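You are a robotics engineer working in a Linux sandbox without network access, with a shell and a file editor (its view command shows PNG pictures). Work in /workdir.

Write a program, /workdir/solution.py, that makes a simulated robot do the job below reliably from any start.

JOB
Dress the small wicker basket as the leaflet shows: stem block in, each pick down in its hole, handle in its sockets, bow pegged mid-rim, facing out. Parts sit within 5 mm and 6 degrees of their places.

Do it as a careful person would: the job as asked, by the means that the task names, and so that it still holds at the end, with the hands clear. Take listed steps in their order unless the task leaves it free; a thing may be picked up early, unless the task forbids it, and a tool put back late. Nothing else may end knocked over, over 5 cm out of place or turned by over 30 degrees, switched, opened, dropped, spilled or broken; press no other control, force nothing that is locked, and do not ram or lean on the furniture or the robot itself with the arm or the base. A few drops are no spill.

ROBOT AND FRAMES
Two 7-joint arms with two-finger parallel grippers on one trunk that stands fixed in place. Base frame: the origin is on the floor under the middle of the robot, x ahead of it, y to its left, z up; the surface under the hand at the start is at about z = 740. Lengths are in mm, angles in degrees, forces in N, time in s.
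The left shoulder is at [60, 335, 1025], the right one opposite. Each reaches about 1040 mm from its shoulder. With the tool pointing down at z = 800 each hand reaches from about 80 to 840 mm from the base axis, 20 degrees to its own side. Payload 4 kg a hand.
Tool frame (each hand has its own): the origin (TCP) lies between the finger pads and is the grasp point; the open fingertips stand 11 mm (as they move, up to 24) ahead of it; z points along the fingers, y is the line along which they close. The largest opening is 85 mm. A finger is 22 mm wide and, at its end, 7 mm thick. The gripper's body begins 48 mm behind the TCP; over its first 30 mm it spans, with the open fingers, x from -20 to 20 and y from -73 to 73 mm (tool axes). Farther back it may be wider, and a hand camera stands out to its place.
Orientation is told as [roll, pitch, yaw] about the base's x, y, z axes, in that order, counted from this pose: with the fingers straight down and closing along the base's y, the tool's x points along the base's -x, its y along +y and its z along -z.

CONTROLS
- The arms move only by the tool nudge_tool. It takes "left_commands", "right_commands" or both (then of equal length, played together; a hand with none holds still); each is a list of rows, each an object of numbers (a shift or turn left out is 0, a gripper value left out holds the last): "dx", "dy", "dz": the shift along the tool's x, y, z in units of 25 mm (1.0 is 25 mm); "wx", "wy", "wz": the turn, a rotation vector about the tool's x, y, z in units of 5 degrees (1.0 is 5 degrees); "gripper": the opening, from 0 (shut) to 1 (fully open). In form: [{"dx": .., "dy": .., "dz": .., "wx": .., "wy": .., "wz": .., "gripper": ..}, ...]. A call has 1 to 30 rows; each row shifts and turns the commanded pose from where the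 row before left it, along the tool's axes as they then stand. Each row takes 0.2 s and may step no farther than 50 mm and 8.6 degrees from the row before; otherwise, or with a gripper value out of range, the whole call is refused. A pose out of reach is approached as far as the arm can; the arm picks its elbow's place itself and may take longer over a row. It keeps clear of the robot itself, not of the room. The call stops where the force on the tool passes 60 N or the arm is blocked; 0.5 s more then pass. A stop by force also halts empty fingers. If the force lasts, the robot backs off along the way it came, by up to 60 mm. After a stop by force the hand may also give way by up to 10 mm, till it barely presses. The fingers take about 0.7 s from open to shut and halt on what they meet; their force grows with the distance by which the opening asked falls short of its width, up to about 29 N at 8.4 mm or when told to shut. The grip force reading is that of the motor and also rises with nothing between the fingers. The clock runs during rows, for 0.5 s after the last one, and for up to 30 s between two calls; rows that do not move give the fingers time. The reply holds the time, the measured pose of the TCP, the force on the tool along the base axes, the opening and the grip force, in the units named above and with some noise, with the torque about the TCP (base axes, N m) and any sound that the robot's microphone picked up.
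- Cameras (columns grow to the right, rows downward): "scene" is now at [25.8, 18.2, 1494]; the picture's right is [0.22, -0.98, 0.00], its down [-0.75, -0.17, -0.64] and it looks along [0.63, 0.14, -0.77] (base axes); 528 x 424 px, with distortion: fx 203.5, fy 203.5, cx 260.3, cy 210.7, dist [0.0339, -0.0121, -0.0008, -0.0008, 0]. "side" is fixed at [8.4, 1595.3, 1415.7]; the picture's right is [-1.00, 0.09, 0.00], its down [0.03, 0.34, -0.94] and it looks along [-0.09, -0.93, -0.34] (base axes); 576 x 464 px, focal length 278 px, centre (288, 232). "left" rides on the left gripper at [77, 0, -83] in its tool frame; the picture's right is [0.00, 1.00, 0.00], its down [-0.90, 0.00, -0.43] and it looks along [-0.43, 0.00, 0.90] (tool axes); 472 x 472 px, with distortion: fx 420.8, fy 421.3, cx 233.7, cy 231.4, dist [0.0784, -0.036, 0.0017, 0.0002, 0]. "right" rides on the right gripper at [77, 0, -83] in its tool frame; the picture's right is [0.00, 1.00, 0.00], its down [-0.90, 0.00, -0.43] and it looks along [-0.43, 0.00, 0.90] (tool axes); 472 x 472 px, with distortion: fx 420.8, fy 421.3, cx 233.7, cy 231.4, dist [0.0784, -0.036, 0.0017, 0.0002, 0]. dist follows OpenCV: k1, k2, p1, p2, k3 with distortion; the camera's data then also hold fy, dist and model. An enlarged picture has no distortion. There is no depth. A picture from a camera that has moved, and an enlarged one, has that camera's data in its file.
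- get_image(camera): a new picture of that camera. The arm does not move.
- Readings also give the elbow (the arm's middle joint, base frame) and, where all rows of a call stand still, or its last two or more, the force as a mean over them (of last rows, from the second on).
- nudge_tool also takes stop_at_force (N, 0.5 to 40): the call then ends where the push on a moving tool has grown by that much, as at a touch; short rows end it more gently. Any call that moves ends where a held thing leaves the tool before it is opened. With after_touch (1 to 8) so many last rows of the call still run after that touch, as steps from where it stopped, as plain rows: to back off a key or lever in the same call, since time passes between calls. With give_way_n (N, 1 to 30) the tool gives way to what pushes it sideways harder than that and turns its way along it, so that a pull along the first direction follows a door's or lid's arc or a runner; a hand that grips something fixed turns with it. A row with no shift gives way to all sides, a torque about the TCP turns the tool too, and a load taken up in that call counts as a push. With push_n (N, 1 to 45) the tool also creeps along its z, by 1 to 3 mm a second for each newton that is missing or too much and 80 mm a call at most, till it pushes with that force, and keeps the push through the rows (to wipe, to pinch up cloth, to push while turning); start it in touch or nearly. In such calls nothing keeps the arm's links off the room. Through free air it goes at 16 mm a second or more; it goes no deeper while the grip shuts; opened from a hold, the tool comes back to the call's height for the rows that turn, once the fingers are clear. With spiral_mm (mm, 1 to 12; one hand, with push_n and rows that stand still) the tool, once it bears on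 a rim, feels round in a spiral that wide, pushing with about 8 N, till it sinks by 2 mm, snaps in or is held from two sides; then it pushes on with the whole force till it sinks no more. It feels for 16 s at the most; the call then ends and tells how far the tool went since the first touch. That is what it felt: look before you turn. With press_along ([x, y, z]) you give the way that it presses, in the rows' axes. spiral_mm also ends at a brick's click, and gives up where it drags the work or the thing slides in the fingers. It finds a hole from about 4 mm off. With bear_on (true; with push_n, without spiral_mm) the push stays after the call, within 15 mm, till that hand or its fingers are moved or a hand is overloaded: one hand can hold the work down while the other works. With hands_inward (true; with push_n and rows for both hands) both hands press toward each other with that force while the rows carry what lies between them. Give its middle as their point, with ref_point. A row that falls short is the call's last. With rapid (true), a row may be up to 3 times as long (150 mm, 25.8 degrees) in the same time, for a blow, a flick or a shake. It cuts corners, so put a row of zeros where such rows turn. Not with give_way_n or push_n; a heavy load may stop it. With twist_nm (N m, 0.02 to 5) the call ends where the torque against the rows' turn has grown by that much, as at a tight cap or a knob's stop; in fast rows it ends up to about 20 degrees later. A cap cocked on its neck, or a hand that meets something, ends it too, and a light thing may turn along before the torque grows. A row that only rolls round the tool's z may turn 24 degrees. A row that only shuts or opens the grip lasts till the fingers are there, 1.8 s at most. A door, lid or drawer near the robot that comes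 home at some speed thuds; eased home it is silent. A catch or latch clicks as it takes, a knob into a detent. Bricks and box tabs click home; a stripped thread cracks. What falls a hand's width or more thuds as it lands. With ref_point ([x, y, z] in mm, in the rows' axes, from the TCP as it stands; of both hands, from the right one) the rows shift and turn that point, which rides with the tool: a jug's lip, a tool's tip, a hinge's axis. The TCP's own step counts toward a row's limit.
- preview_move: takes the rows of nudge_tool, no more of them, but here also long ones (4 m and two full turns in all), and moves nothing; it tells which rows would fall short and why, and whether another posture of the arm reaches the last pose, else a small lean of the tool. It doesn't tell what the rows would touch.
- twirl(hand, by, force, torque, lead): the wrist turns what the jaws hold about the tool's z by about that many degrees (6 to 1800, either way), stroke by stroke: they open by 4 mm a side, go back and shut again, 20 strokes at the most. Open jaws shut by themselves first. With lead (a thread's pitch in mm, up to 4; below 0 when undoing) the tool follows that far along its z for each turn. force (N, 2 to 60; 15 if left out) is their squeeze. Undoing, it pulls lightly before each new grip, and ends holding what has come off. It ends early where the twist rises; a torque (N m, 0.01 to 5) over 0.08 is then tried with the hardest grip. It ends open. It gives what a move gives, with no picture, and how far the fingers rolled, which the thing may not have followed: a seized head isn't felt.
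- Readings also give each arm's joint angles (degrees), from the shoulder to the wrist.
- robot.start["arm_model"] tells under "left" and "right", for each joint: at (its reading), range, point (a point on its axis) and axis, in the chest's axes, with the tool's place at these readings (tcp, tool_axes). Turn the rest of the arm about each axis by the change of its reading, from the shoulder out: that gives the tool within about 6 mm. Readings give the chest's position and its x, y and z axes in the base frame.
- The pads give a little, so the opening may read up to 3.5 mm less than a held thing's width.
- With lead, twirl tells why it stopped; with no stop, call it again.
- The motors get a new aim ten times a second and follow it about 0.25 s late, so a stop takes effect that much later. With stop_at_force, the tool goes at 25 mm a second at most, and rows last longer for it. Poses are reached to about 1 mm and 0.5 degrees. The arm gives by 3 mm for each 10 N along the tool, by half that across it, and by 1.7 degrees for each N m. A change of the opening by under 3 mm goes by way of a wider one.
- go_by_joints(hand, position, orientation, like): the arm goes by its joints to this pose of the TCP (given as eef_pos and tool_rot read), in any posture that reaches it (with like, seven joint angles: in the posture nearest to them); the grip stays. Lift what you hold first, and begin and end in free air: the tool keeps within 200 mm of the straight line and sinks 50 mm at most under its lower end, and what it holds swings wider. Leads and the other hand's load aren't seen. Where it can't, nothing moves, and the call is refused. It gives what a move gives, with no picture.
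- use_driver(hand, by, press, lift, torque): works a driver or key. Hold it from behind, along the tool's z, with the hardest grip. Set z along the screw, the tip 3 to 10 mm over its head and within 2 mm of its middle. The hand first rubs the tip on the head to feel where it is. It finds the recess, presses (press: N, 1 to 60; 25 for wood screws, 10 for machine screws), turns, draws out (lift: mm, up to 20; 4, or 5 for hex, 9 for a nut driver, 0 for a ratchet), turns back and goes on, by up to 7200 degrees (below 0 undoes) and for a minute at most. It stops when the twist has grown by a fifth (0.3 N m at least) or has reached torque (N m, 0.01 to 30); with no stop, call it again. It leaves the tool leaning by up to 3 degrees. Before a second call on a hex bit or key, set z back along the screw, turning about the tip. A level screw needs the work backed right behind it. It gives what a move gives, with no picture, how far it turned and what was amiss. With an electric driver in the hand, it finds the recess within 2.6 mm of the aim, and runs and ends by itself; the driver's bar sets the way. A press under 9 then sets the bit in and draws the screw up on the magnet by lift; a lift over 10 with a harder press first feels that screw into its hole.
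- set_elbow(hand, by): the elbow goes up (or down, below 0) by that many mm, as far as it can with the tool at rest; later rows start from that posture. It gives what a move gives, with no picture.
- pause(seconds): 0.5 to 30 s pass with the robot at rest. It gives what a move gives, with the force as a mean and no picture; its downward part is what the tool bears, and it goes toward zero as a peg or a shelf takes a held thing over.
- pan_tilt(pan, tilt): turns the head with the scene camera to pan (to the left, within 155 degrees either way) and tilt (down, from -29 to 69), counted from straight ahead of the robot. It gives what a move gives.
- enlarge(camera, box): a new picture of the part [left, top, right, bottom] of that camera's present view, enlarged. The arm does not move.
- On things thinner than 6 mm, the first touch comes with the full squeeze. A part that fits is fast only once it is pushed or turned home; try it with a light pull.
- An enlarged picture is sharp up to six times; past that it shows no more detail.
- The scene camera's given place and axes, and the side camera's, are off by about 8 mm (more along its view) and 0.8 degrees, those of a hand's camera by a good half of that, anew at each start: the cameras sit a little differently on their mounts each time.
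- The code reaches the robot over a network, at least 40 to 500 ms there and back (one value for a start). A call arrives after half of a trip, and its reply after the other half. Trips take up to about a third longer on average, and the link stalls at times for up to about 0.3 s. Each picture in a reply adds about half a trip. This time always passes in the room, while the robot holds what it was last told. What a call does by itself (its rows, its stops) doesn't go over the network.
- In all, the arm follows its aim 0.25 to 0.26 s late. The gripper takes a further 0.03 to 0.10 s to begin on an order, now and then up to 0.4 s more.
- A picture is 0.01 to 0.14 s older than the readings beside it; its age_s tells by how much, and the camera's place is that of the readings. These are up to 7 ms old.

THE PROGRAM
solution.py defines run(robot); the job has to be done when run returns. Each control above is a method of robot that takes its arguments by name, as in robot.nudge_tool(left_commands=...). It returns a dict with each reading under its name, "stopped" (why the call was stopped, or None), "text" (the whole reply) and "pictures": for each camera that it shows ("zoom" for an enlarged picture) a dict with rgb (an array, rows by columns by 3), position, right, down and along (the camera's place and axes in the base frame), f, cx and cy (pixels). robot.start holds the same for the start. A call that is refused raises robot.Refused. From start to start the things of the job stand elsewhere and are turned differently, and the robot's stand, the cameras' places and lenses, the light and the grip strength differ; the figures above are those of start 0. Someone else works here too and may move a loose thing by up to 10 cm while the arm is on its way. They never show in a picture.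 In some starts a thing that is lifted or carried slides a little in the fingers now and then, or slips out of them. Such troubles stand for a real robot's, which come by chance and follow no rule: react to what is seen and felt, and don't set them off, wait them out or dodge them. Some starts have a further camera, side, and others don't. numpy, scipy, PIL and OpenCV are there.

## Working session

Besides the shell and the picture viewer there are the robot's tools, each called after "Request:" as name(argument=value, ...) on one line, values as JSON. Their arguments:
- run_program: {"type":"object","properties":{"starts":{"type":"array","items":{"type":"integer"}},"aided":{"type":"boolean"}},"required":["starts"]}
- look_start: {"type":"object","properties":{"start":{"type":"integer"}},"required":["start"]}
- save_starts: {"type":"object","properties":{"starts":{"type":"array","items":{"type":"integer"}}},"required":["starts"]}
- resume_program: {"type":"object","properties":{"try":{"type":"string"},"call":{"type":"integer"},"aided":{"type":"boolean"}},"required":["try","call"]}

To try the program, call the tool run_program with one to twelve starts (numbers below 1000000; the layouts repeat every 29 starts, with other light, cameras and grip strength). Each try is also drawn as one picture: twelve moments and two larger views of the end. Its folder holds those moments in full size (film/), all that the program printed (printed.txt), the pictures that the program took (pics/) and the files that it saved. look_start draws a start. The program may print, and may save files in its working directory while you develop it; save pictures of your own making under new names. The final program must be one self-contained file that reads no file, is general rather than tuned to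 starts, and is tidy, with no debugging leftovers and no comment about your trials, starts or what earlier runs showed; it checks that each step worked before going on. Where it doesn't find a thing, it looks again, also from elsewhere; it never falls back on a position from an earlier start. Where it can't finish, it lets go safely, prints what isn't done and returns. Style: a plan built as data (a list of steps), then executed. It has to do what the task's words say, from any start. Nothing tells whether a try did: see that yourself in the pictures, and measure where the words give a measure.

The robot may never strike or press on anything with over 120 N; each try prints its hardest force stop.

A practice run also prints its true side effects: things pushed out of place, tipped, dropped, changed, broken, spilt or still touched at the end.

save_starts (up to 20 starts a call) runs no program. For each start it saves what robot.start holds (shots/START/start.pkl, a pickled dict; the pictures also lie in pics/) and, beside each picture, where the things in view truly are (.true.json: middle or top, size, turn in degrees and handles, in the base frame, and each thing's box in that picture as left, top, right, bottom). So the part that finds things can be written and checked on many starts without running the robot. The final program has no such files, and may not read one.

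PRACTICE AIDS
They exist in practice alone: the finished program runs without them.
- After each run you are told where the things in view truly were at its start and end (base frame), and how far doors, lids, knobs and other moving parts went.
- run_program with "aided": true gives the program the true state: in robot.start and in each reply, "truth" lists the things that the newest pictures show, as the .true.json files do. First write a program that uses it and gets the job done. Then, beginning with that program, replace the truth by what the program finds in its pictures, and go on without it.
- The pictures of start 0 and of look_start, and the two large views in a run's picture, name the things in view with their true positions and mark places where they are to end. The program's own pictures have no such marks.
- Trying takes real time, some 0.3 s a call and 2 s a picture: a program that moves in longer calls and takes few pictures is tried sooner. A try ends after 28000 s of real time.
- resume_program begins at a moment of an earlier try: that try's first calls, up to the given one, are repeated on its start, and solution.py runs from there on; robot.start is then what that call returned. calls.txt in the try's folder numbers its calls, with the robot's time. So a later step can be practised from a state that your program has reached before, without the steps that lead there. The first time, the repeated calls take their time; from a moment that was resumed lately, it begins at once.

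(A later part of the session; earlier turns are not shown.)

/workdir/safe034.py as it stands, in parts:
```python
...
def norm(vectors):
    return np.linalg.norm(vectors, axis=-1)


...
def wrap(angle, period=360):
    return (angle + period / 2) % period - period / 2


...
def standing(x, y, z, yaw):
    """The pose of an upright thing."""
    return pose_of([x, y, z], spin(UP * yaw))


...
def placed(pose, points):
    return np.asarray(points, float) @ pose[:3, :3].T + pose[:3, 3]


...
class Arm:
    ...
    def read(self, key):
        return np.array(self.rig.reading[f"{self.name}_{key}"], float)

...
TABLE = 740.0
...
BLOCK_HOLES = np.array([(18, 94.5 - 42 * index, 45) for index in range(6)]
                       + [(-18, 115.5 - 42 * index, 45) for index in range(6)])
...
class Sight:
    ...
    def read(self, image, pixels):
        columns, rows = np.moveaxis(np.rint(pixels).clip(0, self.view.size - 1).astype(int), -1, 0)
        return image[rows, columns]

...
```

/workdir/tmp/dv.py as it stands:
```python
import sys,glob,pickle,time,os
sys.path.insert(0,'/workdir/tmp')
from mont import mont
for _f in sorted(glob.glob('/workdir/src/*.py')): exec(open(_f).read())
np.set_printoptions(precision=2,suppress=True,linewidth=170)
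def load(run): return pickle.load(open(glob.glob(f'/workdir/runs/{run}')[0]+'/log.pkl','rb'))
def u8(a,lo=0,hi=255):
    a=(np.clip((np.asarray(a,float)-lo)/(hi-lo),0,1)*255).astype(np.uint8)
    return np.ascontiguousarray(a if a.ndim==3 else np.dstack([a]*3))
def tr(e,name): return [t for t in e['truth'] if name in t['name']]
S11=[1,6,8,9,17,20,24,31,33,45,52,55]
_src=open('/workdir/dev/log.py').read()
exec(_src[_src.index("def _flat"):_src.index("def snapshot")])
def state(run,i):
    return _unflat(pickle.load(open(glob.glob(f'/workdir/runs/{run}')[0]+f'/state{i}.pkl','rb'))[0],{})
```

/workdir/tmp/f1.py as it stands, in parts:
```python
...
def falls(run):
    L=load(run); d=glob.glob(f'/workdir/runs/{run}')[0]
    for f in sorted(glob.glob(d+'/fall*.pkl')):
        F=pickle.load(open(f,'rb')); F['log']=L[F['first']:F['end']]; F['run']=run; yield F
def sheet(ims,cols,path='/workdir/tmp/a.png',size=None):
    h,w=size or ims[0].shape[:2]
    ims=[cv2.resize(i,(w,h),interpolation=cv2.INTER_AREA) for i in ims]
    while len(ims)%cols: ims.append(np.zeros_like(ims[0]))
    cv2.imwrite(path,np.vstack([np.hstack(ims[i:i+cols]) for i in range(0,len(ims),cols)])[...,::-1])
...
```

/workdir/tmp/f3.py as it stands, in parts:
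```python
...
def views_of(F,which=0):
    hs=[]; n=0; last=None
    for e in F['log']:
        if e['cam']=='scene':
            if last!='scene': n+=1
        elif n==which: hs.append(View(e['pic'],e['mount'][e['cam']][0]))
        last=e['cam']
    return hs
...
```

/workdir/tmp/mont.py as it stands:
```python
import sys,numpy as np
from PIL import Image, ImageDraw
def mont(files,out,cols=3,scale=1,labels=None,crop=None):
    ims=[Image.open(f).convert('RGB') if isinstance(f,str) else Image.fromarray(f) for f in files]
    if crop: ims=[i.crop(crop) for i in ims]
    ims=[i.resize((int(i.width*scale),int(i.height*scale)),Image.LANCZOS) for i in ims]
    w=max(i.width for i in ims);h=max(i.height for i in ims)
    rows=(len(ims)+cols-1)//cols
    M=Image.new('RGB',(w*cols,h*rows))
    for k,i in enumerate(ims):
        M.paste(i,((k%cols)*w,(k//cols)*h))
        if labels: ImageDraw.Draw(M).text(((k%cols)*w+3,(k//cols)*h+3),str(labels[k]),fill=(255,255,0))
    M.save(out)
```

```bash
cd /workdir; for d in runs/02[0-8]* runs/032*; do [ -f $d/out.txt ] && grep -H -E "hold \[|missed" $d/out.txt | cut -c1-150; done | head -90
```

```text
runs/021_start0/out.txt: 599 TROUBLE the stem missed its hole
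runs/021_start0/out.txt: 723 TROUBLE the stem missed its hole
runs/021_start20/out.txt: 173 TROUBLE the stem missed its hole
runs/021_start20/out.txt: 238 TROUBLE the stem missed its hole
runs/021_start20/out.txt: 556 TROUBLE the stem missed its hole
runs/021_start8/out.txt: 276 TROUBLE the stem missed its hole
runs/026_start0/out.txt: 219 TROUBLE the willow missed its hole
runs/026_start0/out.txt: 235 hold [[-13.9  -0.8   1.1]] 0.20
runs/026_start0/out.txt: 417 TROUBLE the eucalyptus missed its hole
runs/026_start0/out.txt: 434 hold [[ 4.6 -2.1  0.1]] 0.14
runs/026_start9/out.txt: 934 TROUBLE the handle missed its hole
runs/026_start9/out.txt: 967 hold [[-30.5 -11.4   2.3] [-30.2   1.3   5.1]] 7.59
runs/026_start9/out.txt: 999 hold [[ 4.9  9.8 -5.4] [ 5.3 -2.9  2.1]] 0.18
runs/028_start23/out.txt: 581 TROUBLE the berry missed its hole
runs/028_start23/out.txt: 595 hold [[-0.1  0.7 -0.3]] 0.08
runs/028_start35/out.txt: 387 TROUBLE the eucalyptus missed its hole
runs/028_start35/out.txt: 399 hold [[-1.3 -1.6 -0.6]] 0.06
runs/028_start37/out.txt: 789 TROUBLE the cotton missed its hole
runs/028_start37/out.txt: 803 hold [[-1.2  0.4  1.9]] 0.10
runs/028_start37/out.txt:1088 TROUBLE the handle missed its hole
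runs/028_start37/out.txt:1118 hold [[-0.7  0.3  1.4] [-0.7 -0.4  0.8]] 0.37
runs/028_start46/out.txt: 243 TROUBLE the willow missed its hole
runs/028_start46/out.txt: 259 hold [[-2.   1.9  0.6]] 0.09
runs/028_start46/out.txt: 423 hold [[-1.4 -6.  -8.1]] 0.61
runs/028_start46/out.txt: 441 TROUBLE the willow missed its hole
runs/028_start46/out.txt: 458 hold [[20.1 11.7  8.4]] 0.52
runs/028_start46/out.txt: 474 TROUBLE the willow missed its hole
runs/028_start46/out.txt: 489 hold [[ 9.2 -1.3  6.7]] 0.59
runs/028_start46/out.txt: 839 TROUBLE the handle missed its hole
runs/028_start46/out.txt: 867 hold [[ 2.5  9.3  2.5] [ 2.6 10.5 -4.2]] 1.81
runs/028_start46/out.txt: 909 hold [[-1.9  2.9  2.8] [-1.9  3.4  4.5]] 0.19
runs/028_start51/out.txt: 211 TROUBLE the willow missed its hole
runs/028_start51/out.txt: 224 hold [[-22.9 -29.9   9.7]] 2.09
runs/028_start51/out.txt: 232 hold [[ 3.3 -3.6 -2.1]] 0.11
runs/028_start51/out.txt: 614 TROUBLE the berry missed its hole
runs/028_start51/out.txt: 627 hold [[-0.3 -0.4  1.4]] 0.09
runs/032_start19/out.txt: 484 TROUBLE the cotton missed its hole
runs/032_start19/out.txt:1468 TROUBLE the cotton missed its hole
runs/032_start19/out.txt:1483 hold [[-0.9 -2.2  1.9]] 0.06
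runs/032_start19/out.txt:1730 hold [[1.9 0.6 1. ]] 0.18
runs/032_start19/out.txt:1750 TROUBLE the star missed its hole
runs/032_start19/out.txt:1768 hold [[-0.3 -0.   0.3]] 0.07
runs/032_start22/out.txt: 200 TROUBLE the willow missed its hole
runs/032_start22/out.txt: 212 hold [[-14.9 -24.7   5.5]] 0.99
runs/032_start22/out.txt: 220 hold [[ 0.6 -2.1 -1. ]] 0.10
runs/032_start35/out.txt: 335 TROUBLE the willow missed its hole
runs/032_start35/out.txt: 347 hold [[ 4.9  1.6 -1. ]] 0.06
runs/032_start35/out.txt: 716 TROUBLE the handle missed its hole
runs/032_start35/out.txt: 742 hold [[ 0.5  0.6 -0.1] [ 0.5  0.4 -1.4]] 0.14
runs/032_start49/out.txt: 506 TROUBLE the star missed its hole
runs/032_start49/out.txt: 518 hold [[-0.5  0.9  1.5]] 0.13
```

```bash
cd /workdir; cat > tmp/y1.py <<'EOF'
exec(open('/workdir/tmp/dv.py').read())
import re,collections
R=collections.defaultdict(list)
for d in sorted(glob.glob('/workdir/runs/028_*')+glob.glob('/workdir/runs/032_*')):
    L=pickle.load(open(d+'/log.pkl','rb')); e=L[-1]; T=e['truth']
    if not T: continue
    blk=[t for t in T if 'block' in t['name']]; bas=[t for t in T if 'wicker' in t['name']][0]
    by=(blk or [bas])[0]['yaw']; by=wrap(by+90,180)
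    B=standing(*bas['centre'][:2],TABLE+6,by)
    txt=open(d+'/out.txt').read()
    for m in re.finditer(r'== \d+ (\w+) pick in hole (\d+)(.*?)(?===)',txt,re.S):
        kind,n,body=m.group(1),int(m.group(2))-1,m.group(3)
        tk=re.findall(r'take \w+ (\w+) az (\S+) tilt (\S+)',body); w=re.findall(r'gripped \w+ (\S+)',body)
        p=placed(B,BLOCK_HOLES[n]); c=[t for t in T if 'pick' in t['name'] and norm(np.array(t['centre'][:2])-p[:2])<12]
        if c and tk: R[kind].append((round(wrap(float(tk[-1][1]))),round(float(tk[-1][2])),round(wrap(c[0]['yaw']+90-by,180)),w[-1] if w else None,'M' if 'TROUBLE' in body else ''))
for k,v in R.items():
    print(k)
    g=collections.defaultdict(list)
    for az,tl,dev,w,m in v: g[az].append(f'{dev}{m}(t{tl},w{float(w):.0f})')
    for az in sorted(g): print('  ',az,' '.join(g[az]))
EOF
python tmp/y1.py
```

```text
willow
   -100 0(t10,w38) 0(t10,w37) -1(t10,w37) -1(t10,w37) -1(t10,w37)
   -80 0(t10,w39) 0(t30,w39) 0(t15,w39) 0(t30,w39) 1(t25,w39)
   -70 -4M(t45,w38) -1(t15,w38) -5(t15,w38) 0(t25,w38) 0(t15,w38)
   -60 0(t40,w37) -9M(t60,w41) 0(t10,w36) 0M(t20,w38)
   -50 0(t35,w40) 9(t25,w36) 1(t10,w39)
   -30 0(t25,w41)
   -20 -8M(t10,w40) -9M(t10,w40)
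   60 0(t15,w40) 0(t10,w40) -1M(t45,w40) -1(t50,w40) -2(t10,w40) 0(t20,w40) 0(t10,w40)
   70 -2M(t50,w39) -4(t35,w39) -4(t35,w39) -1(t45,w39)
eucalyptus
   -100 0(t10,w31) -1(t10,w31) -1(t10,w31)
   -90 0(t10,w31)
   -80 -1(t10,w31) -1(t10,w31)
   -70 0(t50,w32) -1(t35,w32) 3(t15,w31)
   -60 2(t10,w33)
   60 0(t10,w32) -1(t10,w32) -1(t15,w32)
   70 -2M(t45,w31) -3(t45,w32) 1(t30,w31) 1(t30,w31) 1(t35,w31)
cotton
   -10 1(t10,w16) -1(t15,w15) 0M(t10,w16) 0(t10,w15) 0(t10,w15) 0(t10,w15)
   0 1(t10,w15) 0M(t15,w15) -3(t30,w15) 0(t20,w16) 0(t20,w15) -1(t30,w16) 0(t15,w16) -5M(t15,w15) 1(t20,w15) 1(t15,w15) 0(t15,w15)
berry
   -60 2(t10,w28) 2(t25,w29) 2(t15,w28) 1M(t10,w28) -1(t0,w28) 0(t10,w27) 2(t10,w28) 3(t10,w28) 1(t10,w28)
   0 -4M(t10,w30) -5(t25,w30) -5(t10,w29) -5(t10,w30)
   10 -9(t25,w30) -3(t15,w29) -4(t5,w29) -4(t15,w29) -3(t30,w30)
star
   0 0(t10,w38) 0(t10,w38) 0(t20,w38) -1(t20,w38) 0(t20,w38) 0(t15,w38) 0M(t10,w38) -2(t10,w38) 0(t10,w38) 4(t5,w38) -8M(t50,w4) 1(t10,w38) 0(t10,w38) -2(t10,w38) 1(t10,w38) -2(t10,w38) 0M(t10,w38) 1(t10,w38)
```

```bash
cd /workdir; grep -E "DROP|FALLEN|take |gripped|TROUBLE|hold \[|load|sightings|in \[" runs/033_start58/out.txt | cut -c1-200 | uniq -f1 | head -150
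```

```text
 103 take block left az -90.00 tilt 0.00 at 42.00 drop 30 base basket
 116 gripped False 55.90 [0.5 0.5 0.2]
 147 take willow left az -40.00 tilt 10.00 at 180.00 drop 0 base block
 156 gripped False 40.60 [-0.1  0.2 -0.1]
 158 DROP 23 26 36
 163 TROUBLE dropped on purpose
 204 FALLEN willow from [638.3 143.3 867.5] [([633.0, 59.0, 827.0], 57, 161.0)] est (array([635.7,  70.2, 821.3]), 58) pics 31
 219 take willow left az 15.00 tilt 60.00 at 85.00 drop 0 base block
 230 gripped False 10.10 [ 0.8 -1.3  1.5]
 235 load -0.10
 236 TROUBLE the willow cannot be shown to the head camera
 256 take willow left az -60.00 tilt 20.00 at 180.00 drop 0 base block
 265 gripped False 36.30 [-2.1 -2.1  2.3]
 267 DROP 39 30 40
 274 TROUBLE dropped on purpose
 296 FALLEN willow from [643.7 110.  805.1] [([643.0, 111.0, 860.0], 2, -101.0)] est (array([642.8, 114. , 858.5]), 0) pics 44
 327 take willow left az -70.00 tilt 10.00 at 180.00 drop 0 base block
 337 gripped False 38.00 [-1.  -0.4  3.3]
 339 DROP 6 24 34
 343 TROUBLE dropped on purpose
 386 FALLEN willow from [576.5 366.7 867.2] [([686.0, 387.0, 754.0], 84, -22.0)] est (array([686.7, 384.4, 753.5]), 83) pics 56
 402 take willow left az 0.00 tilt 50.00 at 75.00 drop 0 base block
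 415 gripped False 9.50 [ 0.4 -0.5  0.6]
 419 load -1.40
 420 TROUBLE the willow cannot be shown to the head camera
 437 take willow left az -70.00 tilt 20.00 at 180.00 drop 0 base block
 447 gripped False 38.00 [-1.2 -0.7  0.4]
 449 DROP 81 79 89
 471 TROUBLE dropped on purpose
 519 FALLEN willow from [644.6  68.8 854.2] [([451.0, 130.0, 766.0], 96, -168.0)] est (array([451.2, 127.5, 762.5]), 97) pics 69
 532 take willow left az 15.00 tilt 60.00 at 85.00 drop 0 base block
 543 gripped False 10.20 [-0.3 -0.8 -0.4]
 547 load -0.20
 548 TROUBLE the willow cannot be shown to the head camera
 563 take eucalyptus left az -90.00 tilt 10.00 at 149.00 drop 0 base block
 574 gripped False 31.00 [-0.4  1.1  1. ]
 576 DROP 17 24 34
 580 TROUBLE dropped on purpose
 626 FALLEN eucalyptus from [597.  277.3 867.2] [([532.0, 372.0, 788.0], 120, 117.0)] est (array([533.3, 371. , 782.6]), 120) pics 82
 642 take eucalyptus left az 195.00 tilt 60.00 at 75.00 drop 18 base block
 653 gripped True 23.60 [-0.1  0.   1.2]
 655 TROUBLE the fingers did not get the eucalyptus
 706 FALLEN eucalyptus from [565.4 438.  825. ] [([532.0, 372.0, 788.0], 120, 117.0)] est (array([531.5, 370.5, 782.7]), 119) pics 94
 720 take eucalyptus left az 180.00 tilt 60.00 at 75.00 drop 18 base block
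 734 gripped False 10.00 [-1.1  0.7  2.5]
 739 load 0.80
 740 TROUBLE the eucalyptus cannot be shown to the head camera
 757 take eucalyptus left az -50.00 tilt 15.00 at 149.00 drop 0 base block
 766 gripped False 33.60 [0.9 0.1 0.2]
 768 DROP 9 22 32
 772 TROUBLE dropped on purpose
 822 FALLEN eucalyptus from [541.9 -35.8 868. ] [([639.0, -56.0, 752.0], 84, -141.0)] est (array([639. , -57. , 752.5]), 85) pics 107
 841 take eucalyptus right az 0.00 tilt 60.00 at 149.00 drop 0 base block
 853 gripped False 34.30 [-0.7  0.5  0.4]
 858 load -0.70
 873 sightings 2
 873 hold [[-0.2 -9.6 11.9]] 4.94
 885 sightings 2
 885 hold [[-0.7 16.3 -2.1]] 2.86
 896 sightings 3
 896 hold [[ 1.5 -6.4 -6.4]] 0.61
 910 in [0.1 0.5 5.5]
 943 take cotton left az 260.00 tilt 10.00 at 132.00 drop 0 base block
 954 gripped False 14.40 [ 0.1 -0.1  2. ]
 955 DROP 32 28 38
 962 TROUBLE dropped on purpose
1004 FALLEN cotton from [604.  216.3 840.9] [([637.0, 233.0, 828.0], 56, -85.0)] est (array([635.2, 234.6, 832.7]), 60) pics 129
1019 take cotton left az 180.00 tilt 50.00 at 75.00 drop 0 base block
1029 gripped False 4.30 [ 0.5 -0.5  0.8]
1034 load 0.50
1035 TROUBLE the cotton cannot be shown to the head camera
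1050 take cotton left az 10.00 tilt 10.00 at 132.00 drop 0 base block
1059 gripped False 15.00 [ 0.3 -1.6  1.8]
1061 DROP 33 32 42
1067 TROUBLE dropped on purpose
1108 FALLEN cotton from [608.5  91.6 862. ] [([590.0, 121.0, 802.0], 56, -160.0)] est (array([437.4, 149.6, 750.9]), 83) pics 142
1118 take cotton left az -45.00 tilt 60.00 at 95.00 drop 0 base block
1157 gripped True 23.90 [0.1 0.3 1.5]
1160 TROUBLE the fingers did not get the cotton
1217 FALLEN cotton from [367.5 125.5 741.5] [([590.0, 121.0, 802.0], 56, -160.0)] est (array([437.5, 149.6, 750.7]), 83) pics 154
1228 take cotton left az -45.00 tilt 60.00 at 95.00 drop 0 base block
1263 gripped True 24.30 [-0.3 -0.1  0.2]
1265 TROUBLE the fingers did not get the cotton
1321 FALLEN cotton from [367.6 125.3 741.6] [([590.0, 121.0, 802.0], 56, -160.0)] est (array([436.6, 148.9, 750.7]), 83) pics 166
1332 take cotton left az -45.00 tilt 60.00 at 95.00 drop 0 base block
1369 gripped True 24.40 [0.1 0.1 0.5]
1370 TROUBLE the fingers did not get the cotton
1424 FALLEN cotton from [366.6 124.8 741.6] [([590.0, 121.0, 802.0], 56, -160.0)] est (array([436.3, 148.6, 750.9]), 83) pics 178
1437 take cotton left az -45.00 tilt 60.00 at 95.00 drop 0 base block
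1469 gripped True 24.20 [0.  0.1 0.7]
1471 TROUBLE the fingers did not get the cotton
1485 take berry left az 260.00 tilt 10.00 at 138.00 drop 0 base block
1495 gripped False 32.80 [0.1 0.6 0.2]
1497 DROP 10 30 40
1501 TROUBLE dropped on purpose
1551 FALLEN berry from [465.8 409.5 866.5] [([398.0, 332.0, 749.0], 83, -68.0)] est (array([398.6, 331.6, 749. ]), 84) pics 191
1561 take berry left az 30.00 tilt 70.00 at 95.00 drop 3 base block
1578 gripped False 9.90 [0.6 1.1 5.7]
1582 load -0.20
1584 TROUBLE the berry cannot be shown to the head camera
1600 take berry left az 0.00 tilt 10.00 at 138.00 drop 0 base block
1609 gripped False 29.50 [0.6 1.2 3.6]
1611 DROP 10 26 36
1615 TROUBLE dropped on purpose
1674 FALLEN berry from [528.1 -85.7 867.8] [([467.0, 142.0, 765.0], 78, -68.0)] est (array([553.8,  23.9, 769.3]), 71) pics 204
1696 take berry right az -15.00 tilt 20.00 at 138.00 drop 0 base block
1707 gripped False 36.10 [ 0.8 -0.1 -0.1]
1712 load 0.10
1723 sightings 0
1740 TROUBLE the held berry cannot be measured
1748 sightings 0
1764 TROUBLE the held berry cannot be measured
1772 sightings 0
1787 TROUBLE the held berry cannot be measured
1795 sightings 0
1811 TROUBLE the held berry cannot be measured
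1829 take star left az 0.00 tilt 10.00 at 151.00 drop 0 base block
1838 gripped False 38.80 [ 0.6 -0.7  0.6]
1839 DROP 12 30 40
1844 TROUBLE dropped on purpose
1898 FALLEN star from [480.2  -0.1 867.9] [([571.0, -6.0, 778.0], 113, 62.0)] est (array([571.9,  -6.6, 778.2]), 114) pics 253
1898 take star right az 180.00 tilt 80.00 at 15.00 drop 0 base None
1930 gripped False 5.80 [ 0.9 -0.3 -0.2]
1935 load 0.40
1996 FALLEN star from [513.   64.8 748. ] [([455.0, 122.0, 764.0], 99, -134.0)] est (array([455.4, 122.2, 761.7]), 98) pics 264
2012 take star left az 120.00 tilt 60.00 at 105.00 drop 0 base block
2020 gripped True 24.40 [-0.2 -0.2 -0.6]
2022 TROUBLE the fingers did not get the star
2072 FALLEN star from [512.6  63.3 773.9] [([445.0, 110.0, 762.0], 99, -137.0)] est (array([444.7, 110.5, 760.1]), 98) pics 276
2088 take star left az 120.00 tilt 60.00 at 105.00 drop 0 base block
2097 gripped True 23.50 [0.1 1.1 0.1]
2099 TROUBLE the fingers did not get the star
2144 FALLEN star from [498.5  48.3 771.2] [([443.0, 107.0, 761.0], 99, -134.0)] est (array([443.2, 106.4, 759. ]), 98) pics 288
2158 take star left az 270.00 tilt 60.00 at 95.00 drop 3 base block
2169 gripped True 24.50 [-0.6 -0.3  0.4]
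2171 TROUBLE the fingers did not get the star
2171 TROUBLE given up
2177 take star left az 0.00 tilt 10.00 at 151.00 drop 0 base block
2187 gripped False 37.40 [-1.1 -0.3  0.2]
2189 DROP 35 34 44
2195 TROUBLE dropped on purpose
2241 FALLEN star from [605.1 176.2 860.3] [([640.0, 150.0, 802.0], 84, 179.0)] est (array([443.4, 106.1, 760.1]), 98) pics 301
2258 take star right az 180.00 tilt 60.00 at 105.00 drop 0 base block
2268 gripped True 23.70 [ 0.5 -0.3  0.3]
2270 TROUBLE the fingers did not get the star
2322 FALLEN star from [499.9  46.4 771.9] [([640.0, 150.0, 802.0], 84, 179.0)] est (array([444. , 107.5, 758.7]), 98) pics 313
2343 take star right az 45.00 tilt 70.00 at 105.00 drop 0 base block
2352 gripped True 24.00 [-0.6 -0.4  0.5]
2354 TROUBLE the fingers did not get the star
2408 FALLEN star from [500.   47.3 769.9] [([640.0, 150.0, 802.0], 84, 179.0)] est (array([444. , 107.6, 758.7]), 97) pics 325
```

```bash
cd /workdir; awk '$2>=1105 && $2<=1160' runs/033_start58/joints.txt | cut -c1-170; echo; awk '$2>=2005 && $2<=2022' runs/033_start58/joints.txt | cut -c1-170; echo;  awk '$2>=636 && $2<=656' runs/033_start58/joints.txt | cut -c1-170; sed -n 1,3p runs/033_start58/calls.txt | cut -c1-300; grep -nE "^ *11[0-9][0-9] " runs/033_start58/out.txt | cut -c1-200; cat tmp/dry.py
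```

```text
733 1108 nudge_tool [322, 115, 955] [85, 14, 6, 131, 56, 56, -137] [339, -501, 1154] [-11, -5, 23, 92, -3, 84, 34]
734 1108 nudge_tool [322, 116, 955] [84, 14, 6, 131, 56, 56, -137] [339, -501, 1154] [-11, -5, 23, 92, -3, 84, 34]
735 1108 get_image [322, 116, 955] [84, 14, 6, 131, 56, 56, -137] [339, -501, 1154] [-11, -5, 23, 92, -3, 84, 34]
736 1117 nudge_tool [575, 104, 1022] [10, 25, -31, 88, 35, 54, -56] [339, -501, 1154] [-11, -5, 23, 92, -3, 84, 34]
737 1118 set_elbow [574, 104, 1022] [11, 25, -30, 89, 36, 54, -57] [339, -501, 1154] [-11, -5, 23, 92, -3, 84, 34]
738 1118 nudge_tool [574, 104, 1022] [11, 25, -30, 89, 36, 54, -57] [339, -501, 1154] [-11, -5, 23, 92, -3, 84, 34]
739 1118 get_image [574, 104, 1022] [11, 25, -30, 89, 36, 54, -57] [339, -501, 1154] [-11, -5, 23, 92, -3, 84, 34]
740 1120 nudge_tool [574, 104, 1022] [10, 25, -31, 88, 35, 55, -56] [339, -501, 1154] [-11, -5, 23, 92, -3, 84, 34]
741 1141 nudge_tool [575, 103, 1132] [11, 22, -32, 72, 29, 72, -47] [339, -501, 1154] [-11, -5, 23, 92, -3, 84, 34]
742 1150 go_by_joints [348, 251, 1130] [116, -71, 52, 99, 23, 89, 115] [339, -501, 1154] [-11, -5, 23, 92, -3, 84, 34]
743 1153 nudge_tool [473, 216, 809] [126, -100, 82, 100, 57, 76, 133] [339, -501, 1154] [-11, -5, 23, 92, -3, 84, 34]
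744 1154 go_by_joints [472, 216, 809] [126, -100, 82, 100, 57, 75, 133] [339, -501, 1154] [-11, -5, 23, 92, -3, 84, 34]
745 1155 nudge_tool [472, 216, 809] [126, -100, 82, 100, 57, 75, 133] [339, -501, 1154] [-11, -5, 23, 92, -3, 84, 34]
746 1157 nudge_tool [466, 193, 788] [128, -102, 84, 102, 60, 72, 131] [339, -501, 1154] [-11, -5, 23, 92, -3, 84, 34]
747 1159 nudge_tool [466, 193, 788] [128, -102, 84, 102, 60, 72, 131] [339, -501, 1154] [-11, -5, 23, 92, -3, 84, 34]
748 1160 nudge_tool [474, 215, 807] [127, -101, 82, 100, 57, 75, 133] [339, -501, 1154] [-11, -5, 23, 92, -3, 84, 34]

1272 2010 go_by_joints [574, 135, 1130] [29, 16, 2, 77, 13, 66, -34] [341, -499, 1151] [-18, -5, 17, 92, -4, 84, 35]
1273 2011 nudge_tool [573, 133, 1024] [29, 20, 2, 92, 16, 48, -39] [341, -499, 1151] [-18, -5, 17, 92, -4, 84, 35]
1274 2012 nudge_tool [573, 134, 1024] [29, 20, 2, 92, 16, 48, -39] [341, -499, 1151] [-18, -5, 17, 92, -4, 84, 35]
1275 2012 get_image [573, 134, 1024] [29, 20, 2, 92, 16, 48, -39] [341, -499, 1151] [-18, -5, 17, 92, -4, 84, 35]
1276 2013 nudge_tool [573, 134, 1024] [29, 20, 2, 92, 16, 48, -39] [341, -499, 1151] [-18, -5, 17, 92, -4, 84, 35]
1277 2016 nudge_tool [434, 198, 806] [-56, 71, -60, 118, 10, 25, 45] [341, -499, 1151] [-18, -5, 17, 92, -4, 84, 35]
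1278 2016 go_by_joints [437, 198, 806] [-55, 71, -60, 118, 10, 25, 45] [341, -499, 1151] [-18, -5, 17, 92, -4, 84, 35]
1279 2018 nudge_tool [437, 198, 806] [-55, 71, -60, 118, 10, 25, 45] [341, -499, 1151] [-18, -5, 17, 92, -4, 84, 35]
1280 2020 nudge_tool [439, 167, 782] [-50, 73, -57, 118, 10, 19, 44] [341, -499, 1151] [-18, -5, 17, 92, -4, 84, 35]
1281 2021 nudge_tool [439, 167, 782] [-50, 73, -57, 118, 10, 19, 44] [341, -499, 1151] [-18, -5, 17, 92, -4, 84, 35]
1282 2022 nudge_tool [437, 199, 805] [-55, 71, -60, 118, 10, 25, 45] [341, -499, 1151] [-18, -5, 17, 92, -4, 84, 35]

427 640 go_by_joints [606, 209, 1130] [12, 17, -7, 77, 12, 63, -24] [340, -501, 1149] [-23, -4, 13, 93, -5, 84, 36]
428 642 nudge_tool [605, 210, 1023] [13, 20, -5, 92, 15, 45, -29] [340, -501, 1149] [-23, -4, 13, 93, -5, 84, 36]
429 642 nudge_tool [605, 210, 1022] [13, 20, -5, 92, 15, 45, -29] [340, -501, 1149] [-23, -4, 13, 93, -5, 84, 36]
430 642 get_image [605, 210, 1022] [13, 20, -5, 92, 15, 45, -29] [340, -501, 1149] [-23, -4, 13, 93, -5, 84, 36]
431 644 nudge_tool [605, 210, 1022] [13, 20, -5, 92, 15, 45, -29] [340, -501, 1149] [-23, -4, 13, 93, -5, 84, 36]
432 648 nudge_tool [490, 321, 830] [41, 50, 1, 126, 87, 60, -9] [340, -501, 1149] [-23, -4, 13, 93, -5, 84, 36]
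433 649 go_by_joints [491, 321, 830] [41, 50, 1, 126, 86, 60, -9] [340, -501, 1149] [-23, -4, 13, 93, -5, 84, 36]
434 650 nudge_tool [490, 321, 830] [41, 50, 1, 126, 86, 60, -9] [340, -501, 1149] [-23, -4, 13, 93, -5, 84, 36]
435 653 nudge_tool [520, 357, 804] [35, 54, 4, 125, 96, 57, -13] [340, -501, 1149] [-23, -4, 13, 93, -5, 84, 36]
436 654 nudge_tool [520, 357, 804] [35, 54, 4, 125, 96, 57, -13] [340, -501, 1149] [-23, -4, 13, 93, -5, 84, 36]
437 655 nudge_tool [490, 320, 830] [41, 50, 1, 126, 86, 60, -9] [340, -501, 1149] [-23, -4, 13, 93, -5, 84, 36]
1 0.8 s nudge_tool
2 1.6 s nudge_tool
3 8.4 s go_by_joints
228:1108 found cotton 1.06 (array([428. , 146.3, 749.6]), np.float64(82.76814039648644))
229:1108 is_at []
230:1108 is_at [0. 0. 0. 0. 0.]
231:1108 FALLEN cotton from [608.5  91.6 862. ] [([590.0, 121.0, 802.0], 56, -160.0)] est (array([437.4, 149.6, 750.9]), 83) pics 142
232:1118 basket [624.1 143.3 740. ] 3.18 0.72
233:1118 hole 10 8 [-0.1 -0.1  0. ]
234:1118 take cotton left az -45.00 tilt 60.00 at 95.00 drop 0 base block
235:1120 route loosened
236:1120 route loosened
237:1120 route loosened
238:1120 by joints left [ 10.4  25.  -30.7  88.4  35.1  54.6 -56.4]
239:1157 gripped True 23.90 [0.1 0.3 1.5]
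240:1160 TROUBLE the fingers did not get the cotton
241:1160 by joints left [ 126.6 -100.6   81.9  100.2   57.3   75.2  133.1]
242:1173 basket [623.8 144.  740. ] 3.13 0.89
243:1194 is_at []
244:1194 is_at [0.  0.  0.  0.3 0.9]
245:1194 likeness 1.03
import json,sys
exec(open('/workdir/tmp/dv.py').read())
NOTES=[]; CLOCK=[0]; MINGAP=[]
def note(*w): NOTES.append(' '.join(('%.0f'%x if isinstance(x,float) else str(x)) for x in w))
class Fake:
    Refused=KeyError
    def __init__(s,n): s.start=pickle.load(open(f'/workdir/shots/{n}/start.pkl','rb'))
def setpose(a,p):
    a.aim=p; a.rig.reading[a.name+'_eef_pos']=p[:3,3]; a.rig.reading[a.name+'_tool_rot']=Rotation.from_matrix(p[:3,:3]@TOOL_DOWN).as_euler('xyz',degrees=True)
def _move(a,*path,step=45,turn=8):
    CLOCK[0]+=0.2*len(a.rows(path,step,turn))+0.9
    r=min(a.reach(p) for p in poses_along([a.aim]+list(path)))
    if r<-12: note('!!reach',r,a.name,path[-1][:3,3])
    setpose(a,path[-1])
def _feel(a,goal,force,step=5):
    CLOCK[0]+=0.2*len(a.rows([goal],step,2))+0.9
    if sys._getframe(1).f_code.co_name=='touch': setpose(a,shifted(goal,UP*12)); return True
    if sys._getframe(1).f_code.co_name=='lower': setpose(a,shifted(goal,UP*7)); return True
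    setpose(a,goal); return False
def _grip(a,o):
    a.opening=o; CLOCK[0]+=1.5
    f=sys._getframe(1)
    a.rig.reading[a.name+'_gripper_width']=f.f_locals['move'].pinch.width if o==0 and 'move' in f.f_locals else o
def _joints(a,p,q): CLOCK[0]+=1.3; setpose(a,p)
Arm.move,Arm.feel,Arm.grip,Arm.joints_to=_move,_feel,_grip,_joints
Arm.load=lambda a:0; Arm.twisted=False; Arm.probe=lambda a,s:1; Arm.view=Arm.lift_elbow=lambda a:None; Arm.wait=lambda a,n=1:None
block_holes=lambda *a:{}; fit_block=lambda p,*a:(p,12); fit_held_block=lambda v,p:p; fit_outline=lambda v,p,o:(p,1)
head_shares=lambda v,p:dict.fromkeys(LENGTHS,1.)
class Back(View):
    def wood(s,pts):
        rays=pts.reshape(-1,3)-s.place; rays/=norm(rays)[:,None]
        o=s.job.obstacles(); o=o[::2]; d=o[:,:3]-s.place
        miss=np.sqrt((norm(d)**2-(rays@d.T)**2).clip(0))-o[:,3]-3
        hit=s.place+rays*((TABLE-s.place[2])/rays[:,2:])
        return ((miss.min(1)<0)|(hit[:,0]<s.edge))*1.
class Dry(Job):
    def setup(s,n):
        T=json.load(open(f'/workdir/shots/{n}/pics/000_scene.true.json'))['things']
        for cam in ('left','right','side'):
            f=f'/workdir/shots/{n}/pics/000_{cam}.true.json'
            if os.path.exists(f): T+=[t for t in json.load(open(f))['things'] if not any(u['name']==t['name'] and norm(np.array(u['centre'])-t['centre'])<9 for u in T)]
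        g=lambda k:[t for t in T if k in t['name']]
        b=g('stem block')[0]; s.block=s.add('block',standing(*b['centre'][:2],TABLE,b['yaw']+90))
        b=g('wicker')[0]; s.basket=s.add('basket',standing(*b['centre'][:2],TABLE,b['yaw']+90))
        b=g('bow')[0]; st=s.add('stand',standing(b['centre'][0]+6.5,b['centre'][1]+2,TABLE,0)); s.bow=s.add('bow',st.pose@BOW_ON_STAND,st)
        off=st.pose[:3,3]-[545.5,-236,TABLE]
        h=s.add('holder',standing(555+off[0],556+off[1],TABLE,0)); s.handle=s.add('handle',h.pose@HANDLE_IN_HOLDER,h)
        for y,kinds in ((-103,'cotton star berry eucalyptus willow willow'),(422,'cotton berry eucalyptus star willow willow')):
            r=s.add('rack',standing(495+off[0],y+off[1],TABLE,0))
            for k,f in zip(kinds.split(),RACK_FEET): s.add(k,r.pose@pose_of(f),r)
        s.edge=362+off[0]
        for a in s.arms: setpose(a,a.rest)
        s.rig.scene_view=lambda *a:View(s.rig.scene_frame)
    def locate_basket(s,arm,point=None):
        s.look(arm,placed(s.basket.pose,UP*104) if point is None else point,340,yaw_of(s.basket.pose))
    def locate_block(s,arm): s.look(arm,placed(s.block.pose,UP*45),360,yaw_of(s.block.pose))
    def locate_hole(s,arm,number): s.locate_basket(arm,placed(s.block.pose,BLOCK_HOLES[number]*[1,.7,1]))
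    def free_block(s,arm):
        note('!!hook'); Job.free_block(s,arm); s.block.pose=shifted(s.block.pose,s.block.pose[:3,0]*-20)
    def measure_hold(s,move):
        arm,(tips,radius,length,_)=move.arm,RODS[move.thing.kind]
        spots=[placed(s.basket.pose,[-ahead,aside*arm.side,30]) for aside in (40,90,0,-50) for ahead in (135,160,200)]
        B=Back(s.rig.scene_frame); B.job=s; B.edge=s.edge
        for tip in tips:
            for p in plan_showing(arm,tip,length,spots,B,s.obstacles()): s.travel(arm,p)
        return 0
    def insert(s,move,aim):
        if MISS and move.thing.at_home:
            tool=move.goal@inverse(move.arm.hold); s.travel(move.arm,shifted(tool,UP*HOVER)); move.misses=1
        return Job.insert(s,move,aim)
MISS=False
def dry(n,steps=PLAN[7:]):
    j=Dry(Fake(n)); j.setup(n); NOTES.clear(); CLOCK[0]=0
    for st in steps:
        try: getattr(j,st.action.__name__)(*st.arguments)
        except Trouble as t:
            note('!!',st.name,t)
            for a in j.arms: a.held=None; setpose(a,a.rest)
    j.park_both()
    return j
if __name__=='__main__':
    MISS='miss' in sys.argv
    for n in [int(a) for a in sys.argv[1:] if a.isdigit()] or range(29):
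        t=time.time(); j=dry(n)
        takes=[x.split() for x in NOTES if x.startswith('take')]
        print(n,'%.0fs cpu %.0fs'%(time.time()-t,CLOCK[0]),j.basket.pose[:2,3],' '.join(f"{x[2][0]}{wrap(float(x[4])):.0f}/{x[6]}/{x[10]}" for x in takes),'loose',sum('loosened' in x for x in NOTES),[x for x in NOTES if x.startswith('!!')],flush=True)
```

```bash
cd /workdir; cat tmp/f1.py | head -40; cat tmp/f3.py | head -40; grep -E "FALLEN|no way|given up" runs/033_start30/out.txt runs/026_start*/out.txt | cut -c1-220 | uniq -f1
```

```text
exec(open('/workdir/tmp/dv.py').read())
def falls(run):
    L=load(run); d=glob.glob(f'/workdir/runs/{run}')[0]
    for f in sorted(glob.glob(d+'/fall*.pkl')):
        F=pickle.load(open(f,'rb')); F['log']=L[F['first']:F['end']]; F['run']=run; yield F
def sheet(ims,cols,path='/workdir/tmp/a.png',size=None):
    h,w=size or ims[0].shape[:2]
    ims=[cv2.resize(i,(w,h),interpolation=cv2.INTER_AREA) for i in ims]
    while len(ims)%cols: ims.append(np.zeros_like(ims[0]))
    cv2.imwrite(path,np.vstack([np.hstack(ims[i:i+cols]) for i in range(0,len(ims),cols)])[...,::-1])
if __name__=='__main__':
    ims=[]
    for F in falls(sys.argv[1]):
        hs=[e for e in F['log'] if e['cam']!='scene']
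        print(F['kind'],len(hs))
        for e in (hs[:5]+[hs[0]]*5)[:5]: ims.append(e['pic']['rgb'][...,:3])
    sheet(ims,5,size=(320,320))
exec(open('/workdir/tmp/f1.py').read().split("if __name__")[0])
def views_of(F,which=0):
    hs=[]; n=0; last=None
    for e in F['log']:
        if e['cam']=='scene':
            if last!='scene': n+=1
        elif n==which: hs.append(View(e['pic'],e['mount'][e['cam']][0]))
        last=e['cam']
    return hs
def draw(v,kind,pose,crop=130):
    im=v.rgb.copy()
    if pose is None: return cv2.resize(im,(2*crop,2*crop))
    pts=placed(pose,np.vstack([ROD_MARKS[kind][0],HEAD_MARKS.get(kind,np.zeros((0,3)))])); px=v.project(pts)
    im=cv2.resize(im,None,fx=2,fy=2)
    for p in px: cv2.circle(im,tuple(int(x) for x in p*2+.5),1,(255,0,255),-1)
    c=np.clip(px.mean(0),crop,471-crop).astype(int)*2
    return im[c[1]-2*crop:c[1]+2*crop,c[0]-2*crop:c[0]+2*crop]
if __name__=='__main__':
  ims=[]
  for run in sys.argv[1:]:
    for F in falls(run):
        known=[Thing(k,p,p) for k,p in F['things']]; obs=np.vstack([t.balls() for t in known]); kind=F['kind']
        for which in (0,1):
            V=views_of(F,which)
            if not V: continue
            t=time.time(); S=[Sight(v,kind,known) for v in V]
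            sc,pose=find_pick(S,kind,placed(F['last'],UP*60),obs)
            T=F['truth'][0]
            print(run,kind,len(V),'score %.2f'%sc,None if pose is None else (placed(pose,UP*LENGTHS[kind]/2)-T['centre'],round(tilt_of(pose)),T['tilt'],round(heading(pose[:3,2])),T['yaw']),'%.1fs'%(time.time()-t))
            if which==0: ims+=[draw(v,kind,pose,100) for v in (V*3)[:3]]
  sheet(ims,6,size=(260,260))
runs/033_start30/out.txt: 280 FALLEN willow from [673.8 124.1 826.8] [([677.0, 146.0, 804.0], 84, -1.0)] est (array([687.1, 145.7, 799.6]), 82) pics 34
runs/033_start30/out.txt: 377 FALLEN willow from [691.2  44.3 785.3] [([677.0, 147.0, 804.0], 84, -1.0)] est (array([686.7, 142.8, 800.6]), 76) pics 46
runs/033_start30/out.txt: 377 TROUBLE no way to take the willow and set it down
runs/033_start30/out.txt: 377 TROUBLE given up
runs/033_start30/out.txt: 490 FALLEN willow from [636.3 -58.5 868.3] [([677.0, 147.0, 804.0], 84, -1.0)] est (array([678.2, -97.8, 752.5]), 85) pics 58
runs/033_start30/out.txt: 653 FALLEN willow from [672.1 168.7 867.8] [([690.0, 143.0, 795.0], 73, 15.0)] est (array([686.7, 136.2, 793.4]), 73) pics 71
runs/033_start30/out.txt: 653 TROUBLE no way to take the willow and set it down
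runs/033_start30/out.txt: 653 TROUBLE given up
runs/033_start30/out.txt: 766 FALLEN willow from [675.9  43.3 833.3] [([690.0, 143.0, 795.0], 73, 15.0)] est (array([686.5, 138.8, 793.3]), 83) pics 83
runs/033_start30/out.txt: 766 TROUBLE no way to take the willow and set it down
runs/033_start30/out.txt: 766 TROUBLE given up
runs/033_start30/out.txt: 881 FALLEN eucalyptus from [675.4 210.3 860.4] [([721.0, 316.0, 751.0], 84, 11.0)] est (array([721.8, 317.1, 748.4]), 85) pics 95
runs/033_start30/out.txt: 997 FALLEN eucalyptus from [552.6 -30.3 747.6] [([486.0, 38.0, 779.0], 112, -124.0)] est (array([486.2,  38.3, 776.9]), 113) pics 106
runs/033_start30/out.txt:1352 FALLEN eucalyptus from [ 560.8 -102.5  868. ] [([777.0, -57.0, 752.0], 84, -117.0)] est (array([588.3,   7.7, 752.7]), 82) pics 146
runs/033_start30/out.txt:1593 FALLEN cotton from [638.1 187.1 867.9] [([638.0, 327.0, 796.0], 135, 140.0)] est False pics 171
runs/033_start30/out.txt:1593 TROUBLE given up
runs/033_start30/out.txt:1689 FALLEN cotton from [639.2  61.4 832.6] [([621.0, 48.0, 791.0], 74, -154.0)] est (array([627.1,  49.6, 793.8]), 66) pics 183
runs/033_start30/out.txt:1689 TROUBLE no way to take the cotton and set it down
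runs/033_start30/out.txt:1689 TROUBLE given up
runs/033_start30/out.txt:1805 FALLEN berry from [492.2 386.2 869.1] [([529.0, 327.0, 791.0], 116, -88.0)] est (array([554.5, 234.6, 760.1]), 80) pics 195
runs/033_start30/out.txt:1892 FALLEN berry from [560.6 158.6 746.4] [([474.0, 282.0, 750.0], 84, -85.0)] est (array([473.8, 283. , 749.9]), 84) pics 207
runs/033_start30/out.txt:1975 FALLEN berry from [397.  275.2 742.5] [([474.0, 282.0, 750.0], 84, -85.0)] est (array([476.8, 283.2, 749.9]), 85) pics 219
runs/033_start30/out.txt:2067 FALLEN berry from [399.9 276.1 743. ] [([474.0, 282.0, 750.0], 84, -85.0)] est (array([476.4, 283. , 750.3]), 85) pics 231
runs/033_start30/out.txt:2187 FALLEN berry from [639.4  21.8 805.5] [([474.0, 282.0, 750.0], 84, -85.0)] est (array([644.5,  10.6, 866.4]), 11) pics 244
runs/033_start30/out.txt:2292 FALLEN berry from [634.3  21.  790.2] [([474.0, 282.0, 750.0], 84, -85.0)] est (array([613. ,  54.3, 818.6]), 35) pics 256
runs/033_start30/out.txt:2412 FALLEN berry from [622.4  97.6 755. ] [([474.0, 282.0, 750.0], 84, -85.0)] est (array([613.1,  45.4, 811.5]), 26) pics 268
runs/033_start30/out.txt:2525 FALLEN berry from [617.5  78.8 741.7] [([474.0, 282.0, 750.0], 84, -85.0)] est (array([612.8,  21.1, 814.6]), 9) pics 280
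runs/033_start30/out.txt:2705 FALLEN star from [641.2 103.2 860.9] [([643.0, 6.0, 826.0], 56, -109.0)] est (array([634.6, -20.1, 809.3]), 32) pics 302
runs/033_start30/out.txt:2705 TROUBLE no way to take the star and set it down
runs/033_start30/out.txt:2705 TROUBLE given up
runs/033_start30/out.txt:2805 FALLEN star from [604.4 245.4 866.9] [([608.0, 279.0, 812.0], 31, 87.0)] est (array([608.9, 279.3, 812.5]), 30) pics 314
runs/033_start30/out.txt:2922 FALLEN star from [564.3 -43.9 748. ] [([496.0, 1.0, 745.0], 91, -129.0)] est (array([497.2,   1. , 744.9]), 89) pics 325
runs/026_start0/out.txt: 308 FALLEN willow from [569.5 384.5 867. ] [([655.0, 454.0, 770.0], 98, [728.0, 811.0])] pics 37
runs/026_start0/out.txt: 517 FALLEN eucalyptus from [569.2 -18.2 867.2] [([637.0, -15.0, 751.0], 84, [718.0, 785.0])] pics 55
runs/026_start0/out.txt: 645 FALLEN cotton from [606.   93.4 827.1] [([592.0, 124.0, 796.0], 79, [766.0, 826.0])] pics 70
runs/026_start0/out.txt: 763 FALLEN berry from [533.6 -73.  868.4] [([509.0, -119.0, 789.0], 86, [760.0, 818.0])] pics 84
runs/026_start0/out.txt: 885 FALLEN star from [502.3 439.5 936.6] [([534.0, 1032.0, 5.0], 91, [-1.0, 11.0])] pics 96
runs/026_start9/out.txt: 313 FALLEN willow from [568.9 358.8 831.8] [([510.0, 234.0, 776.0], 103, [729.0, 823.0])] pics 36
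runs/026_start9/out.txt: 494 FALLEN eucalyptus from [560.6 -58.3 837.6] [([535.0, -203.0, 790.0], 82, [755.0, 826.0])] pics 51
runs/026_start9/out.txt: 623 FALLEN cotton from [488.8 -87.  867.7] [([444.0, -67.0, 751.0], 85, [728.0, 774.0])] pics 66
runs/026_start9/out.txt: 748 FALLEN berry from [517.6 -98.2 867.4] [([490.0, -128.0, 750.0], 84, [724.0, 776.0])] pics 81
runs/026_start9/out.txt: 867 FALLEN star from [515.1 211.4 938.1] [([533.0, 258.0, 785.0], 91, [779.0, 791.0])] pics 94
```

```bash
cd /workdir; awk '$1>=1805 && $1<=2090' runs/033_start30/out.txt | grep -vE "is_at|basket|likeness" | cut -c1-200; awk '$2>=1892 && $2<=1925' runs/033_start30/joints.txt | cut -c1-170; cat > tmp/h1.py <<'EOF'
exec(open('/workdir/tmp/f3.py').read().split("if __name__=='__main__':\n  ims")[0])
ims=[]
for F in falls('033_start30'):
    if F['first'] in (207,):
        print([(k,p[:3,3]) for k,p in F['things'] if k=='rack'])
        ims+=[v.rgb for v in views_of(F,1)]
sheet(ims,3)
EOF
python tmp/h1.py
```

```text
1805 found berry 0.74 (array([555. , 229. , 759.1]), np.float64(79.76143847975764))
1805 FALLEN berry from [492.2 386.2 869.1] [([529.0, 327.0, 791.0], 116, -88.0)] est (array([554.5, 234.6, 760.1]), 80) pics 195
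1818 hole 6 9 [ 0.1 -0.2  0. ]
1818 take berry left az 15.00 tilt 50.00 at 85.00 drop 0 base block
1832 gripped False 0.00 [ 0.6 -0.2  1.8]
1836 TROUBLE the fingers did not get the berry
1892 found berry 1.04 (array([468.1, 282.4, 749.4]), np.float64(84.47687846353281))
1892 FALLEN berry from [560.6 158.6 746.4] [([474.0, 282.0, 750.0], 84, -85.0)] est (array([473.8, 283. , 749.9]), 84) pics 207
1902 hole 6 9 [0.  0.4 0. ]
1902 take berry left az 30.00 tilt 70.00 at 95.00 drop 9 base block
1915 gripped True 23.80 [0.1 1.2 1.6]
1918 TROUBLE the fingers did not get the berry
1975 found berry 1.01 (array([471.1, 282.7, 749.4]), np.float64(84.8883253505019))
1975 FALLEN berry from [397.  275.2 742.5] [([474.0, 282.0, 750.0], 84, -85.0)] est (array([476.8, 283.2, 749.9]), 85) pics 219
1986 hole 6 9 [-0.1 -0.3  0. ]
1986 take berry left az 30.00 tilt 70.00 at 95.00 drop 9 base block
1998 gripped True 23.70 [1.1 0.9 0.9]
2001 TROUBLE the fingers did not get the berry
2067 found berry 1.01 (array([470.7, 282.5, 749.8]), np.float64(84.82227674269072))
2067 FALLEN berry from [399.9 276.1 743. ] [([474.0, 282.0, 750.0], 84, -85.0)] est (array([476.4, 283. , 750.3]), 85) pics 231
2081 hole 6 9 [-0.  0.  0.]
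2081 take berry left az 30.00 tilt 70.00 at 95.00 drop 9 base block
2083 by joints left [-154.1  -20.9 -164.2   90.8   -0.6   44.5  -11.6]
957 1892 nudge_tool [389, 312, 968] [-59, 4, -34, 131, -44, 46, 140] [340, -500, 1150] [-10, -5, 24, 93, -4, 84, 34]
958 1892 get_image [389, 312, 968] [-59, 4, -34, 131, -44, 46, 140] [340, -500, 1150] [-10, -5, 24, 93, -4, 84, 34]
959 1901 nudge_tool [607, 190, 1022] [35, 21, 24, 92, -3, 44, -12] [340, -500, 1150] [-10, -5, 24, 93, -4, 84, 34]
960 1902 nudge_tool [606, 190, 1022] [35, 21, 24, 92, -3, 44, -12] [340, -500, 1150] [-10, -5, 24, 93, -4, 84, 34]
961 1902 get_image [606, 190, 1022] [35, 21, 24, 92, -3, 44, -12] [340, -500, 1150] [-10, -5, 24, 93, -4, 84, 34]
962 1904 nudge_tool [606, 190, 1022] [35, 21, 24, 92, -3, 44, -12] [340, -500, 1150] [-10, -5, 24, 93, -4, 84, 34]
963 1910 nudge_tool [515, 245, 819] [16, 56, -13, 72, 26, 85, 132] [340, -500, 1150] [-10, -5, 24, 93, -4, 84, 34]
964 1911 go_by_joints [517, 248, 818] [16, 56, -13, 71, 27, 85, 132] [340, -500, 1150] [-10, -5, 24, 93, -4, 84, 34]
965 1913 nudge_tool [517, 248, 819] [16, 56, -13, 71, 27, 85, 132] [340, -500, 1150] [-10, -5, 24, 93, -4, 84, 34]
966 1915 nudge_tool [507, 262, 795] [14, 57, -12, 76, 28, 80, 131] [340, -500, 1150] [-10, -5, 24, 93, -4, 84, 34]
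967 1916 nudge_tool [507, 262, 795] [14, 57, -12, 76, 28, 80, 131] [340, -500, 1150] [-10, -5, 24, 93, -4, 84, 34]
968 1918 nudge_tool [516, 247, 818] [16, 56, -13, 72, 27, 84, 131] [340, -500, 1150] [-10, -5, 24, 93, -4, 84, 34]
969 1923 nudge_tool [624, 114, 1076] [38, 25, 19, 76, 2, 58, -22] [340, -500, 1150] [-10, -5, 24, 93, -4, 84, 35]
970 1925 nudge_tool [624, 114, 1075] [38, 25, 19, 76, 2, 58, -22] [340, -500, 1150] [-10, -5, 24, 93, -4, 84, 34]
[('rack', array([ 544.98, -151.97,  740.  ])), ('rack', array([545.76, 372.15, 740.  ]))]Traceback (most recent call last):
  File "/workdir/tmp/h1.py", line 7, in <module>
    sheet(ims,3)
    ~~~~~^^^^^^^
  File "<string>", line 7, in sheet
IndexError: list index out of range
```

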